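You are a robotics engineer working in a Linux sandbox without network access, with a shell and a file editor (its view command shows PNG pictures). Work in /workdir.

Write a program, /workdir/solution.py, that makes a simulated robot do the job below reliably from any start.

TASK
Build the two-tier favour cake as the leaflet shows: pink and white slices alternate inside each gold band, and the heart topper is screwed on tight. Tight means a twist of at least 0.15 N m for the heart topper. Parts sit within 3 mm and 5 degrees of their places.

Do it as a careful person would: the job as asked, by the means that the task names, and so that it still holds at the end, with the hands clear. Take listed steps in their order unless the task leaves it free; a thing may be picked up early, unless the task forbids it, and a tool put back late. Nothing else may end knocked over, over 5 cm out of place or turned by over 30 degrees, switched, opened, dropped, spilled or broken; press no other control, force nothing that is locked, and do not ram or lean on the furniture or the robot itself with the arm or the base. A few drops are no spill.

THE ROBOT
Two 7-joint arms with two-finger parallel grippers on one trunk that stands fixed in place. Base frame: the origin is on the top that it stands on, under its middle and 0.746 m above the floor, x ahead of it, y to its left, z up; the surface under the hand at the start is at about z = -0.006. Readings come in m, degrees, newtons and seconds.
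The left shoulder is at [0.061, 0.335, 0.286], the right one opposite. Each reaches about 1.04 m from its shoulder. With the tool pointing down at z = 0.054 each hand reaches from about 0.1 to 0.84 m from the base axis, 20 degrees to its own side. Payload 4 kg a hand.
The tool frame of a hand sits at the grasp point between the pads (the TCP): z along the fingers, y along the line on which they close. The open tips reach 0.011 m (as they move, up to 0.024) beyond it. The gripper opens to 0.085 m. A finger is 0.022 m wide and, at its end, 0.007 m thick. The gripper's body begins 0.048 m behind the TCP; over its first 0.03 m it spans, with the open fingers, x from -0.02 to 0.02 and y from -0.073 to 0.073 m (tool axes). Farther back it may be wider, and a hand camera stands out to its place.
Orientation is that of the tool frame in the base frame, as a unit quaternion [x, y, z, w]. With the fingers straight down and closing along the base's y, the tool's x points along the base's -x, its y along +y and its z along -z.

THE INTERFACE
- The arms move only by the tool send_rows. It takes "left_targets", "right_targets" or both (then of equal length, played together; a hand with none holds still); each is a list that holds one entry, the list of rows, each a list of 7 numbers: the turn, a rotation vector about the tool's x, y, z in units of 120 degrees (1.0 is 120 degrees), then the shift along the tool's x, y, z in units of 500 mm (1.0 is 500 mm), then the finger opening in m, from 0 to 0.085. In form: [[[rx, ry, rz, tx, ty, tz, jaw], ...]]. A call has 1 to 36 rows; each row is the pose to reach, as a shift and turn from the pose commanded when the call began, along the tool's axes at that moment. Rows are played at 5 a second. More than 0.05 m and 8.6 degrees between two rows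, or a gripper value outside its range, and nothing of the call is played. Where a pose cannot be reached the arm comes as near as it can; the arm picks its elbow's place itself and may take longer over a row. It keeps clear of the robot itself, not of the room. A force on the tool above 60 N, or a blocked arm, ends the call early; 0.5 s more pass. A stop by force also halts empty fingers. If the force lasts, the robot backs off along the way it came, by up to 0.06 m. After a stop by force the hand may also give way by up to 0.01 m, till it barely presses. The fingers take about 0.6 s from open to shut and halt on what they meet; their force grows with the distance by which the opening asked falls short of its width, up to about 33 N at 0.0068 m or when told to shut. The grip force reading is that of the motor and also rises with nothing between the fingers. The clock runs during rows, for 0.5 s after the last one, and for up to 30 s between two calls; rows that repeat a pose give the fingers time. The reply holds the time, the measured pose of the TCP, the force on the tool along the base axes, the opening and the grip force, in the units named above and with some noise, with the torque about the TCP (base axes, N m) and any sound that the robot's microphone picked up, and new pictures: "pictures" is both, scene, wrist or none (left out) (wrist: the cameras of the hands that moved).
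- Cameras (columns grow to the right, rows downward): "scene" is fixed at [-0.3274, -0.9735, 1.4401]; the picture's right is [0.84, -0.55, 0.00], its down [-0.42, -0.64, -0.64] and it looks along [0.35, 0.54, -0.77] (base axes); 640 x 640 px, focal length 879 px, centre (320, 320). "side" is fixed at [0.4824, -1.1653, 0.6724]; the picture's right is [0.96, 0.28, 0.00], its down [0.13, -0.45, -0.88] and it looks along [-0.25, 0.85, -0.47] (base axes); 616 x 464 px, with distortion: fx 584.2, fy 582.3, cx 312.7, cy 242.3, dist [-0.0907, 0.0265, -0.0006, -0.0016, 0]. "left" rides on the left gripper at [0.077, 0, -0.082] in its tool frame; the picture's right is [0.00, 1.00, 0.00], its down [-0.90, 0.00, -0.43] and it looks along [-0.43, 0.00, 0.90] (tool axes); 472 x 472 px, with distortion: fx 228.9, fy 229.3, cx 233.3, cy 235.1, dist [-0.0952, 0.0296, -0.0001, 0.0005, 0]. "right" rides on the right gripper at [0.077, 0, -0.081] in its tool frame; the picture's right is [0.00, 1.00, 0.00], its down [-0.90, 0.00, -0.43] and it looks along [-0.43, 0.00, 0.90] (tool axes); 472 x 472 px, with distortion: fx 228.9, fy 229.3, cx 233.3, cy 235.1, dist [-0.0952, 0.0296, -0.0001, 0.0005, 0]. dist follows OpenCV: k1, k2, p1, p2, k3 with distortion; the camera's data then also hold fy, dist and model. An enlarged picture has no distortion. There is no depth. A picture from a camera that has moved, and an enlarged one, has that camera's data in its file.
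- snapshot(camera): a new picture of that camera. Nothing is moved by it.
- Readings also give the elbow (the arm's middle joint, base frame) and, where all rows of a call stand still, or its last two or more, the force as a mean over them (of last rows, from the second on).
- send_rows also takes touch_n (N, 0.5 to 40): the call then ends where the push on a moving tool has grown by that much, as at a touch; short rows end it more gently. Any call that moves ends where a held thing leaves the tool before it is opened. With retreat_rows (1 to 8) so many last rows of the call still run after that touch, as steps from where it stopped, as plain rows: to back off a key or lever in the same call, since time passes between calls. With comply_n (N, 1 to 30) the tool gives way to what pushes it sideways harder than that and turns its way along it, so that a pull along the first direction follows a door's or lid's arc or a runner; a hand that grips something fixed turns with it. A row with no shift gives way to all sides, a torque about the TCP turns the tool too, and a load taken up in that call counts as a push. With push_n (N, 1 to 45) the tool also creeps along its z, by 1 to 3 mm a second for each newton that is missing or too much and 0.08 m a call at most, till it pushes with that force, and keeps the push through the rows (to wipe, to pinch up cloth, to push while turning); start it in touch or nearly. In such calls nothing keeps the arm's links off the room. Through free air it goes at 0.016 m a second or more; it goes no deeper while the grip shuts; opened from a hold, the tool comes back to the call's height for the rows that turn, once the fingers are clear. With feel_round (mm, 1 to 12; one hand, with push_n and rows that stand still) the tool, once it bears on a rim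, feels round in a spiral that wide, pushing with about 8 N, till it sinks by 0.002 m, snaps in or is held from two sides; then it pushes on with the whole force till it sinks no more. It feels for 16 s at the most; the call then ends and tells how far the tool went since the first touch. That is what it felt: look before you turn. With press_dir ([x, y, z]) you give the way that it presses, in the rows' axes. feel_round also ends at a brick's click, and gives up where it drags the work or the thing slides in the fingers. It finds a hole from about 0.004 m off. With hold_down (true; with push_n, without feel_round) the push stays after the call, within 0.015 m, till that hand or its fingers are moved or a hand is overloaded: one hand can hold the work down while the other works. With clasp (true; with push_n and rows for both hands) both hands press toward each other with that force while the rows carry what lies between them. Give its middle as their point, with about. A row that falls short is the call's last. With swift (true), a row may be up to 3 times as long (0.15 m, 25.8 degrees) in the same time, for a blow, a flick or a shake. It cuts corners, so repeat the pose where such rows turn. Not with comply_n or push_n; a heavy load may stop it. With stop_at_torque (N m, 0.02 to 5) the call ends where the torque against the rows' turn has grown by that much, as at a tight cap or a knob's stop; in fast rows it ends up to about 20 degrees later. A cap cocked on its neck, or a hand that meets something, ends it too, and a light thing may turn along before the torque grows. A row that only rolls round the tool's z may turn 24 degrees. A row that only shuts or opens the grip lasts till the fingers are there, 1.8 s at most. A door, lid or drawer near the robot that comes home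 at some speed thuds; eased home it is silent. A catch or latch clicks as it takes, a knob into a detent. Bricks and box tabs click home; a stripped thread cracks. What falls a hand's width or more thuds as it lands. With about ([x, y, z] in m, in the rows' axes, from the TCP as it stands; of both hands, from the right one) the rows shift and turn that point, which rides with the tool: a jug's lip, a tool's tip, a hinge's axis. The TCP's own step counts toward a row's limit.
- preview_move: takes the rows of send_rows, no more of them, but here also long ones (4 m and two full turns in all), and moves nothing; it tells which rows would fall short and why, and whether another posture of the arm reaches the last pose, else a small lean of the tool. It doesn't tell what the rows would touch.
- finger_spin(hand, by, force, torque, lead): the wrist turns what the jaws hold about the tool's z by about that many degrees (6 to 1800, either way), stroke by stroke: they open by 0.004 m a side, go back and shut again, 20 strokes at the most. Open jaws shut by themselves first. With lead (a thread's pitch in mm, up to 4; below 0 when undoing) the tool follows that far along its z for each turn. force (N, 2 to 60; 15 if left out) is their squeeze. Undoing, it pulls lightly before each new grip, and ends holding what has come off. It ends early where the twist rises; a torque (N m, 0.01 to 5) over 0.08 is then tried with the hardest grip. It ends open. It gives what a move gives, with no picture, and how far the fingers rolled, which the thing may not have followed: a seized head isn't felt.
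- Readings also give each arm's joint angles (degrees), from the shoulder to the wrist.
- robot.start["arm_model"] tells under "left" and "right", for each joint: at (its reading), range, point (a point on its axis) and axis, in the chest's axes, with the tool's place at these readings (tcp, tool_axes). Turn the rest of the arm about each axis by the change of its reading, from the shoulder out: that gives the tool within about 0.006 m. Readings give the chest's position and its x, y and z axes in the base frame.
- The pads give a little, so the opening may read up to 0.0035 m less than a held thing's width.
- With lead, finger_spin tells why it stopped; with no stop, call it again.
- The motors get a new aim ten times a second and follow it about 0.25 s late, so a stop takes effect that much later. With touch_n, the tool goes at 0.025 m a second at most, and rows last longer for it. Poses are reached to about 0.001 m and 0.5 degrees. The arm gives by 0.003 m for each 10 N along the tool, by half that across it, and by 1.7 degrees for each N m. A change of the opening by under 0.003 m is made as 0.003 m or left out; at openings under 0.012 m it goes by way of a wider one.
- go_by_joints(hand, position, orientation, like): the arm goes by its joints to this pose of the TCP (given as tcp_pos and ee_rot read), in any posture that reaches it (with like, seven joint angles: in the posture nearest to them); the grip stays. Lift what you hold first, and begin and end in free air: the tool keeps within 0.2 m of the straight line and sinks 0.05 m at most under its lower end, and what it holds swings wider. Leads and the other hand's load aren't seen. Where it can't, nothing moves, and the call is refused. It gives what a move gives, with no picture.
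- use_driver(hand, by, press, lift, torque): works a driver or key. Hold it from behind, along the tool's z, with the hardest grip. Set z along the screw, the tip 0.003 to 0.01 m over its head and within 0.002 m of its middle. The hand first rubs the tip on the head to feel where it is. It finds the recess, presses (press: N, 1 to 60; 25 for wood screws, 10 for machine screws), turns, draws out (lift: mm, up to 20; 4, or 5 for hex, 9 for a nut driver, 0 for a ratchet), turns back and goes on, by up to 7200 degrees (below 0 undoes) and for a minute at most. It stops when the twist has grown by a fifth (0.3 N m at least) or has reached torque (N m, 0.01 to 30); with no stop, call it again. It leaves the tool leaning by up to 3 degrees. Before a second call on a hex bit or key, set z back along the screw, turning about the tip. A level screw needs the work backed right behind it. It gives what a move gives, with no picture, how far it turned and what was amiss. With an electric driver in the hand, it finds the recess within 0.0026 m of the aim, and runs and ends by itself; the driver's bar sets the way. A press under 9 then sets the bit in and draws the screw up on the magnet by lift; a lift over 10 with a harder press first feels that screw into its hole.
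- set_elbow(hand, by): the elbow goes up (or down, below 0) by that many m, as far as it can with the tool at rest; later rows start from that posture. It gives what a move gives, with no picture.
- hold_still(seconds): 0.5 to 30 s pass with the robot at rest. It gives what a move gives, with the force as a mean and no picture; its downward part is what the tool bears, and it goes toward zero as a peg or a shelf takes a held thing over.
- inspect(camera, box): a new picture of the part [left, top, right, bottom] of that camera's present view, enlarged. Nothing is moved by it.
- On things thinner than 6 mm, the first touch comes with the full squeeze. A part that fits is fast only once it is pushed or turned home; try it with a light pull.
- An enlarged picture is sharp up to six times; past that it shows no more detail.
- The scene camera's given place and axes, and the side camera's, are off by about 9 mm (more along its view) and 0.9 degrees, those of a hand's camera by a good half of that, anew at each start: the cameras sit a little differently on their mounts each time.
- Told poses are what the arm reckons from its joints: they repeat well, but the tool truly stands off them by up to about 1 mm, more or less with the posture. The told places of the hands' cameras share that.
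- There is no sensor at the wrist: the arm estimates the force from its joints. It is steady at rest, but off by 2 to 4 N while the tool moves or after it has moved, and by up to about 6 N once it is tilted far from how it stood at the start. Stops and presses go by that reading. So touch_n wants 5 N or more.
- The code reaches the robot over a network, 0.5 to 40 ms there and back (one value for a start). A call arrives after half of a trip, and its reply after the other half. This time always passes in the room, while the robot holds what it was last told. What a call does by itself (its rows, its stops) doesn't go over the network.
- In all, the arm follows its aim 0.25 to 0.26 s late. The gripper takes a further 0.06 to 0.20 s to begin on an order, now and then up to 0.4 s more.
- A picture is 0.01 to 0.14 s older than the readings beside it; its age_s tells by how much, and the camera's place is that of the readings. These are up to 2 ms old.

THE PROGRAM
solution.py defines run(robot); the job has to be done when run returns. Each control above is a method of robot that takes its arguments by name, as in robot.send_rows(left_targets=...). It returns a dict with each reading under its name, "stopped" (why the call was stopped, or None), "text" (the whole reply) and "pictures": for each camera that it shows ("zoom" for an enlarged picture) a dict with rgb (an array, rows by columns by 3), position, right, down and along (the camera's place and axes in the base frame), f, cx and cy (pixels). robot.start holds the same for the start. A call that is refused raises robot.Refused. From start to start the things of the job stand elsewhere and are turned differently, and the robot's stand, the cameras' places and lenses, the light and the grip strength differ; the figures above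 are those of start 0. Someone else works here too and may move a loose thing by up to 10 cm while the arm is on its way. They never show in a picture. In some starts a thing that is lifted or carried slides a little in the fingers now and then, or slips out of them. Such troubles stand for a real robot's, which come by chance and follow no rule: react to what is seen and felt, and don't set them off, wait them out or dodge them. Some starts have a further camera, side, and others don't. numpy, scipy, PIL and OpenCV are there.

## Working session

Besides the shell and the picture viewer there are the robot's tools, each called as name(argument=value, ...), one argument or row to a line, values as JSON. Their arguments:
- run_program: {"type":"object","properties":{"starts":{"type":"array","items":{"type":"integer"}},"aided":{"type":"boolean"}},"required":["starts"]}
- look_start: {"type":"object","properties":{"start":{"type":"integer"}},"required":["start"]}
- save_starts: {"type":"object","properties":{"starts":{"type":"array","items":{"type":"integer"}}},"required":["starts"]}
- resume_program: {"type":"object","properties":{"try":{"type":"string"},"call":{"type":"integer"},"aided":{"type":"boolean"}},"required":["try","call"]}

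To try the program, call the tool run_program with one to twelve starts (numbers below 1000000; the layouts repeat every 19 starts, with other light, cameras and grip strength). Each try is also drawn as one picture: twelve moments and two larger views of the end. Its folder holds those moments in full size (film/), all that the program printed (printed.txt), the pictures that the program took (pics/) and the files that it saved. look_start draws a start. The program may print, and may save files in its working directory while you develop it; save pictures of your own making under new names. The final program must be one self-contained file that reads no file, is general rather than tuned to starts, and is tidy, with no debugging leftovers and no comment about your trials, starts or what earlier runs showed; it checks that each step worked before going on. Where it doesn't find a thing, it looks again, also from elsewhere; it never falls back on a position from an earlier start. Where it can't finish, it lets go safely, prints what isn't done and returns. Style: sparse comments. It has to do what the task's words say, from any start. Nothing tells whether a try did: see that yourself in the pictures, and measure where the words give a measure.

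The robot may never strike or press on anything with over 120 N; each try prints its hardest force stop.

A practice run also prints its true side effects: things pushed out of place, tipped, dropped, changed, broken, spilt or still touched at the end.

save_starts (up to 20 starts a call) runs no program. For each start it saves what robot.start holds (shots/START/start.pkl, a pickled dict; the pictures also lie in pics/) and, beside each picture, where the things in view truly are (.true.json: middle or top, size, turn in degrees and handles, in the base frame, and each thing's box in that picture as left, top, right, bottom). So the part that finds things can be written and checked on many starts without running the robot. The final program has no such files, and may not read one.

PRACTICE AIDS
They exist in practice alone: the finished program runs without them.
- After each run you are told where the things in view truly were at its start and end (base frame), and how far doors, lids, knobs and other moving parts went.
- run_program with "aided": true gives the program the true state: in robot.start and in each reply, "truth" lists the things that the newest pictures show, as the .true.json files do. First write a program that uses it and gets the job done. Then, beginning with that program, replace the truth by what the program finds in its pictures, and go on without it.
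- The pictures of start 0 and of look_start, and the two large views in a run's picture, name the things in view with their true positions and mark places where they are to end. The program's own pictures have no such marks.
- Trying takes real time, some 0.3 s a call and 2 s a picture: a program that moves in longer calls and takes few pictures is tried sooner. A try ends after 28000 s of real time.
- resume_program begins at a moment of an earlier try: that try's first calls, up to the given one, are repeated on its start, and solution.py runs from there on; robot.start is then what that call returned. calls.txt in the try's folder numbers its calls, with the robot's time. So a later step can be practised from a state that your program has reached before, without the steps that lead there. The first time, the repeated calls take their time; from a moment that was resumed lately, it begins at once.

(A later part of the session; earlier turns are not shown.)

View /workdir/dev/v.png

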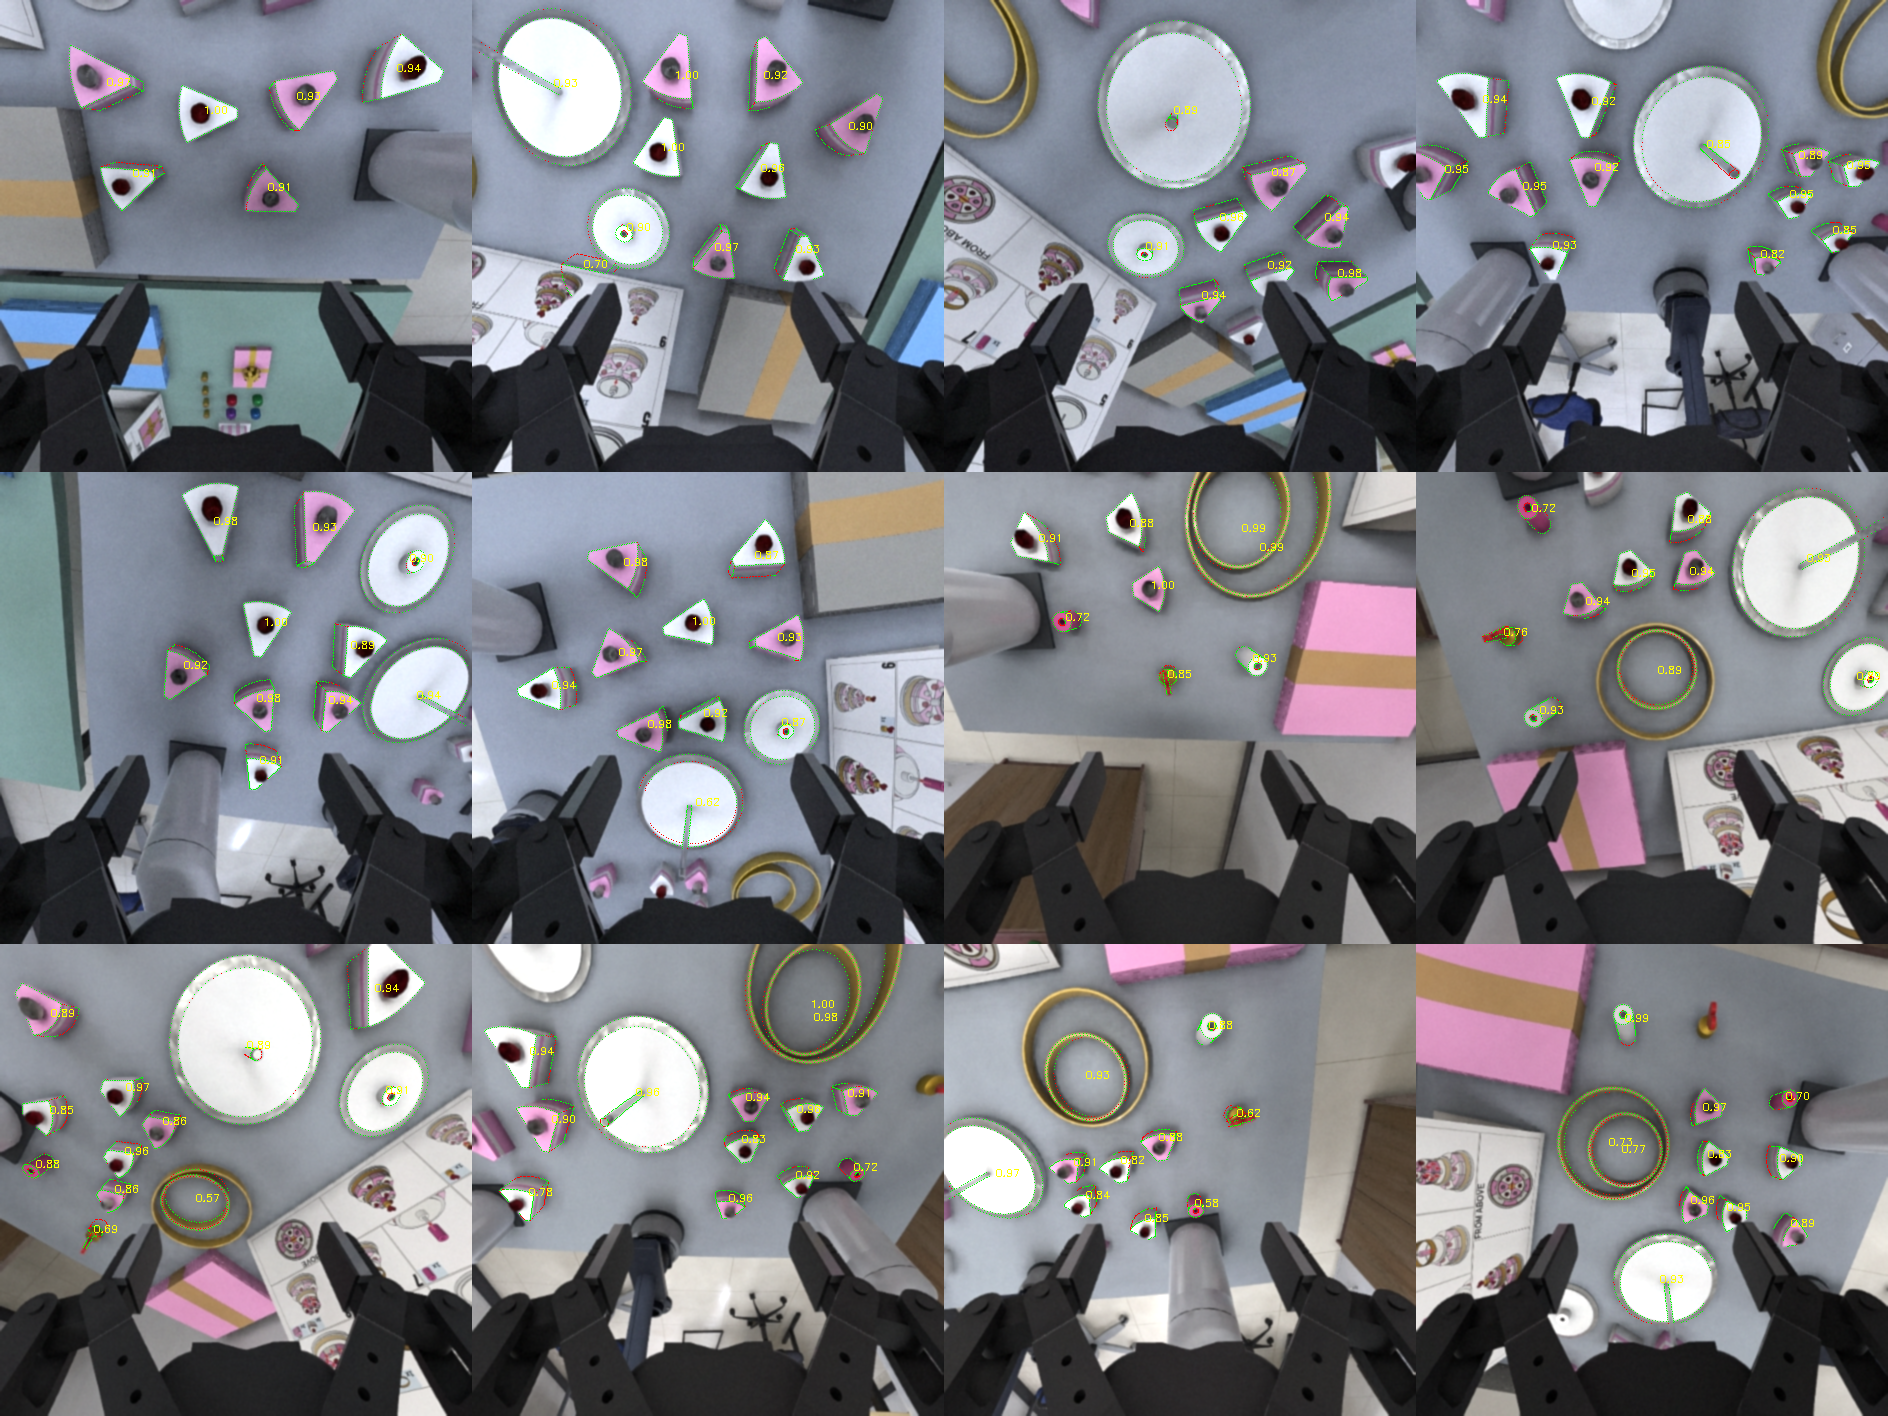

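```bash
cd /workdir && ls -la . dev dev/src && cat dev/src/a_geometry.py
```

```text
.:
total 32
drwxr-xr-x  7 agent agent 4096 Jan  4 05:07 .
drwxr-xr-x 22 root  root  4096 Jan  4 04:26 ..
drwxr-xr-x  3 agent agent 4096 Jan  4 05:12 dev
drwxr-xr-x  2 agent agent 4096 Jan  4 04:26 pics
drwxr-xr-x 19 agent agent 4096 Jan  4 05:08 runs
drwxr-xr-x 21 agent agent 4096 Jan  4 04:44 shots
-rw-r--r--  1 agent agent 3209 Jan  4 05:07 solution.py
drwxr-xr-x  3 agent agent 4096 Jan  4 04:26 start0

dev:
total 25752
drwxr-xr-x 3 agent agent    4096 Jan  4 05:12 .
drwxr-xr-x 7 agent agent    4096 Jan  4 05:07 ..
-rw-r--r-- 1 agent agent    2041 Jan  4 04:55 base.py
-rw-r--r-- 1 agent agent     293 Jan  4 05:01 eyes0.pkl
-rw-r--r-- 1 agent agent     293 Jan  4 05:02 eyes1.pkl
-rw-r--r-- 1 agent agent    1343 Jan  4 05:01 g1.py
-rw-r--r-- 1 agent agent    3273 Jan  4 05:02 g2.py
-rw-r--r-- 1 agent agent    4322 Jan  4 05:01 geo.py
-rw-r--r-- 1 agent agent    1494 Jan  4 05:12 lib.py
-rw-r--r-- 1 agent agent     759 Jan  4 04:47 mont.py
-rw-r--r-- 1 agent agent 4067350 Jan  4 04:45 scenes_a.png
-rw-r--r-- 1 agent agent 2392628 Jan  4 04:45 scenes_b.png
drwxr-xr-x 2 agent agent    4096 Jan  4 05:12 src
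-rw-r--r-- 1 agent agent     558 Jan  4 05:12 t1.py
-rw-r--r-- 1 agent agent     766 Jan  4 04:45 truth.py
-rw-r--r-- 1 agent agent 3599217 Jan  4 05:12 v.png
-rw-r--r-- 1 agent agent 1856694 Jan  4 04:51 v2.png
-rw-r--r-- 1 agent agent 6859727 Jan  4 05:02 v_left.png
-rw-r--r-- 1 agent agent 7518611 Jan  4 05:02 v_right.png

dev/src:
total 36
drwxr-xr-x 2 agent agent  4096 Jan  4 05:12 .
drwxr-xr-x 3 agent agent  4096 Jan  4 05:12 ..
-rw-r--r-- 1 agent agent 10477 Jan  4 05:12 a_geometry.py
-rw-r--r-- 1 agent agent 12928 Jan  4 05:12 b_vision.py
"""Builds the two-tier favour cake, guided by the two hand cameras."""
from dataclasses import dataclass

import cv2
import numpy as np
from scipy import ndimage
from scipy.spatial.transform import Rotation

MM = 0.001
DEG = np.pi / 180
UP = np.array([0.0, 0.0, 1.0])


# ---------------------------------------------------------------- poses

def pose(p=(0, 0, 0), rot=(0, 0, 0)):
    T = np.eye(4)
    T[:3, :3] = Rotation.from_rotvec(rot).as_matrix()
    T[:3, 3] = p
    return T


def shift(x=0.0, y=0.0, z=0.0):
    return pose((x, y, z))


def spin(angle):
    return pose(rot=(0, 0, angle))


def inv(T):
    out = np.eye(4)
    out[:3, :3] = T[:3, :3].T
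    out[:3, 3] = -T[:3, :3].T @ T[:3, 3]
    return out


def apply(T, points):
    return np.asarray(points) @ T[:3, :3].T + T[:3, 3]


def rotvec(T):
    return Rotation.from_matrix(T[:3, :3]).as_rotvec()


def heading(T):
    return np.arctan2(T[1, 0], T[0, 0])


def lean(T):
    return np.arccos(np.clip(T[2, 2], -1, 1))


def wrap(angle, period=2 * np.pi):
    return (angle + period / 2) % period - period / 2


def apart(A, B):
    return np.linalg.norm(A[:2, 3] - B[:2, 3])


def unit(v):
    return v / np.linalg.norm(v, axis=-1, keepdims=True)


def circle(radius, count):
    a = np.arange(count) * 2 * np.pi / count
    return radius * np.stack([np.cos(a), np.sin(a)], 1)


def at_height(xy, z):
    return np.c_[xy, np.full(len(xy), z)]


# ---------------------------------------------------------------- shapes

TOP, SIDE, FOOT = 0, 1, 2


class Shape:
    """Convex blocks, for hiding and clearance, and the edges that a camera sees of them."""

    def __init__(self):
        self.blocks = []
        self.corners = np.zeros((0, 3))
        self.edges = np.zeros((0, 13))  # point, tangent, the two faces' normals, sort
        self.barrels = []

    def block(self, polygon, z0, z1, frame=np.eye(4)):
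        polygon = np.asarray(polygon, float)
        side = np.roll(polygon, -1, 0) - polygon
        normals = at_height(unit(np.c_[side[:, 1], -side[:, 0]]), 0)
        offsets = np.r_[(normals[:, :2] * polygon).sum(1), z1, -z0]
        turned = np.vstack([normals, UP, -UP]) @ frame[:3, :3].T
        self.blocks.append(np.c_[turned, -offsets - turned @ frame[:3, 3]])
        corners = np.vstack([at_height(polygon, z0), at_height(polygon, z1)])
        self.corners = np.vstack([self.corners, apply(frame, corners)])
        return normals

    def box(self, x, y, z):
        (x0, x1), (y0, y1) = sorted(x), sorted(y)
        self.block([(x0, y0), (x1, y0), (x1, y1), (x0, y1)], *sorted(z))
        return self

    def add_edges(self, points, tangents, face_a, face_b, sort, frame=np.eye(4)):
        turned = [np.broadcast_to(v, points.shape) @ frame[:3, :3].T for v in (tangents, face_a, face_b)]
        rows = np.column_stack([apply(frame, points), *turned, np.full(len(points), sort)])
        self.edges = np.vstack([self.edges, rows])

    def rim(self, radius, z, sort, hole=False):
        out = at_height(circle(-1.0 if hole else 1.0, int(20 + radius / MM)), 0)
        points = out * (-radius if hole else radius) + z * UP
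        self.add_edges(points, np.cross(UP, out), UP if sort == TOP else -UP, out, sort)

    def prism(self, polygon, z0, z1, frame=np.eye(4), sorts=(TOP, FOOT)):
        polygon = np.asarray(polygon, float)
        normals = self.block(polygon, z0, z1, frame)
        for i, (a, b) in enumerate(zip(polygon, np.roll(polygon, -1, 0))):
            count = max(2, int(np.linalg.norm(b - a) / (2.2 * MM)))
            xy = a + (b - a) * (np.arange(count)[:, None] + 0.5) / count
            along = np.cross(UP, normals[i])
            self.add_edges(at_height(xy, z1), along, UP, normals[i], sorts[0], frame)
            self.add_edges(at_height(xy, z0), along, -UP, normals[i], sorts[1], frame)
            if normals[i] @ normals[i - 1] < 0.7 and z1 - z0 > 10 * MM:
                points = np.r_[a, 0] + np.linspace(z0 + 2 * MM, z1 - 2 * MM, 10)[:, None] * UP
                self.add_edges(points, UP, normals[i], normals[i - 1], SIDE, frame)
        return self

    def cylinder(self, radius, z0, z1, hole=0.0, foot=True, top=TOP):
        self.block(circle(radius, 16 if radius < 20 * MM else 32), z0, z1)
        self.rim(radius, z1, TOP)
        self.edges[-int(20 + radius / MM):, 12] = top
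        if hole:
            self.rim(hole, z1, TOP, hole=True)
        if foot:
            self.rim(radius, z0, FOOT)
        if z1 - z0 > 12 * MM:
            self.barrels.append((radius, z0, z1))
        return self

    def band(self, inner, outer, height):
        a, b = circle(inner, 24), circle(outer, 24)
        for i in range(24):
            self.block([a[i - 1], b[i - 1], b[i], a[i]], 0, height)
        for radius, hole in ((outer, False), (inner, True)):
            self.rim(radius, height, TOP, hole)
            self.rim(radius, 0, FOOT, hole)
        return self

    def outline(self, eye):
        """The edges that face a camera at eye: points, tangents and sorts."""
        e = self.edges
        sight = unit(eye - e[:, :3])
        a, b = (sight * e[:, 6:9]).sum(1), (sight * e[:, 9:12]).sum(1)
        keep = np.maximum(a, b) > np.where(e[:, 12] == TOP, 0.05, 0.12)
        rows = [e[keep][:, [0, 1, 2, 3, 4, 5, 12]]]
        for radius, z0, z1 in self.barrels:
            distance = np.hypot(eye[0], eye[1])
            if distance > 1.5 * radius:
                for sign in (-1, 1):
                    angle = np.arctan2(eye[1], eye[0]) + sign * np.arccos(radius / distance)
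                    line = np.tile([radius * np.cos(angle), radius * np.sin(angle), 0, 0, 0, 1, SIDE],
                                   (int((z1 - z0) / (3.5 * MM)), 1))
                    line[:, 2] = np.linspace(z0 + 2 * MM, z1 - 2 * MM, len(line))
                    rows.append(line)
        rows = np.vstack(rows)
        return rows[:, :3], rows[:, 3:6], rows[:, 6]


class Solids:
    """Shapes at their poses, to test sight lines and clearance against."""

    def __init__(self, placed):
        blocks = [block @ inv(T) for shape, T in placed for block in shape.blocks]
        self.planes = np.vstack(blocks) if blocks else np.array([[0, 0, 1.0, 10.0]])
        self.first = np.cumsum([0] + [len(b) for b in blocks[:-1]])

    def distance(self, points):
        outside = points @ self.planes[:, :3].T + self.planes[:, 3]
        return np.maximum.reduceat(outside, self.first, axis=1).min(1)

    def hide(self, points, eye):
        sight = eye - points
        start = points + 1.5 * MM * unit(sight)
        outside = start @ self.planes[:, :3].T + self.planes[:, 3] + 0.2 * MM
        rate = sight @ self.planes[:, :3].T + 1e-12
        t = -outside / rate
        enter = np.maximum.reduceat(np.where(rate < 0, t, 0), self.first, axis=1)
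        leave = np.minimum.reduceat(np.where(rate > 0, t, 1), self.first, axis=1)
        return (enter < leave).any(1)


@dataclass(eq=False)
class Kind:
    name: str
    shape: Shape
    height: float  # of the face that it is known by
    radius: float  # of its footprint
    period: float  # the turn after which it looks the same; 0 if round


ROD_TOP = 153 * MM
ROSE_HEIGHT = 16 * MM


def slice_kind(name, outer, tip_width, half_angle, height, rose_at, rose_radius):
    angles = np.linspace(-half_angle, half_angle, 7)
    arc = outer * np.stack([np.cos(angles), np.sin(angles)], 1)
    polygon = np.vstack([(13 * MM, -tip_width / 2), arc, (13 * MM, tip_width / 2)]) - (rose_at, 0)
    shape = Shape().prism(polygon, 0, height)
    shape.block(circle(rose_radius + 0.5 * MM, 12), height, height + ROSE_HEIGHT)
    kind = Kind(name, shape, height, 0.85 * np.linalg.norm(polygon, axis=1).mean(), 2 * np.pi)
    kind.rose_at, kind.rose_radius = rose_at, rose_radius
    return kind


def pillar_kind(name, height):
    return Kind(name, Shape().cylinder(12 * MM, 0, height, hole=4.5 * MM), height, 12 * MM, 0)


def band_kind(name, inner, outer, height):
    return Kind(name, Shape().band(inner, outer, height), height, (inner + outer) / 2, 0)


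def topper_kind():
    half = np.array([(1.8, 24), (10, 32), (15, 38.5), (17, 43.5), (16, 48.5), (12.5, 52), (8.5, 53),
                     (4, 51.5)]) * MM
    shape = Shape().cylinder(13 * MM, 0, 20 * MM)
    shape.prism(np.vstack([half, half[::-1] * (-1, 1)]), -3 * MM, 3 * MM, pose(rot=(np.pi / 2, 0, 0)),
                sorts=(SIDE, SIDE))
    return Kind("heart topper", shape, 53 * MM, 15 * MM, np.pi)


BOARD = Kind("cake board", Shape().cylinder(92 * MM, 0, 12 * MM, foot=False)
             .cylinder(80.6 * MM, 12 * MM, 16 * MM, foot=False)
             .cylinder(3.8 * MM, 16 * MM, ROD_TOP - 1 * MM, foot=False, top=FOOT), 16 * MM, 92 * MM, 0)
PLATE = Kind("tier plate", Shape().cylinder(62 * MM, 0, 5 * MM, foot=False)
             .cylinder(52.8 * MM, 5 * MM, 8 * MM, foot=False)
             .cylinder(12 * MM, 8 * MM, 23 * MM, hole=4.5 * MM, foot=False), 8 * MM, 62 * MM, 0)
LONG_PILLAR = pillar_kind("long pillar", 66 * MM)
SHORT_PILLAR = pillar_kind("short pillar", 36 * MM)
LARGE_BAND = band_kind("large band", 81.7 * MM, 84.5 * MM, 20 * MM)
SMALL_BAND = band_kind("small band", 53.8 * MM, 56.6 * MM, 18 * MM)
LARGE_SLICE = slice_kind("large slice", 79.5 * MM, 9.9 * MM, 22.2 * DEG, 42 * MM, 53 * MM, 11 * MM)
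SMALL_SLICE = slice_kind("small slice", 51.5 * MM, 14.2 * MM, 29.55 * DEG, 32 * MM, 35 * MM, 9.5 * MM)
TOPPER = topper_kind()
SLICES = (LARGE_SLICE, SMALL_SLICE)
BANDS = (LARGE_BAND, SMALL_BAND)
PILLARS = (LONG_PILLAR, SHORT_PILLAR)
KINDS = (BOARD, PLATE, *BANDS, *SLICES, *PILLARS, TOPPER)


@dataclass(eq=False)
class Part:
    kind: Kind
    T: np.ndarray
    colour: str = ""
    match: float = 0.0

    def __str__(self):
        return f"{self.colour} {self.kind.name}".strip()


def tip_reach(opening):
    return np.sqrt((57.1 * MM) ** 2 - (opening / 2 - 5 * MM) ** 2) - 32.4 * MM


def gripper_shape(opening):
    """The hand in the tool frame, with a little to spare, as it hides things from its camera."""
    shape, tip, y = Shape(), tip_reach(opening), opening / 2
    for s in (-1, 1):
        shape.box((-12 * MM, 12 * MM), (s * (y - 1 * MM), s * (y + 8.5 * MM)), (tip - 40 * MM, tip + 1 * MM))
        shape.box((-12 * MM, 12 * MM), (s * y, s * (y + 15.5 * MM)), (tip - 40 * MM, tip - 5 * MM))
        shape.box((-21 * MM, 21 * MM), (s * min(y, 20 * MM), s * 80 * MM), (-80 * MM, tip - 36 * MM))
    return shape.box((-21 * MM, 21 * MM), (-40 * MM, 40 * MM), (-80 * MM, -46 * MM))
```

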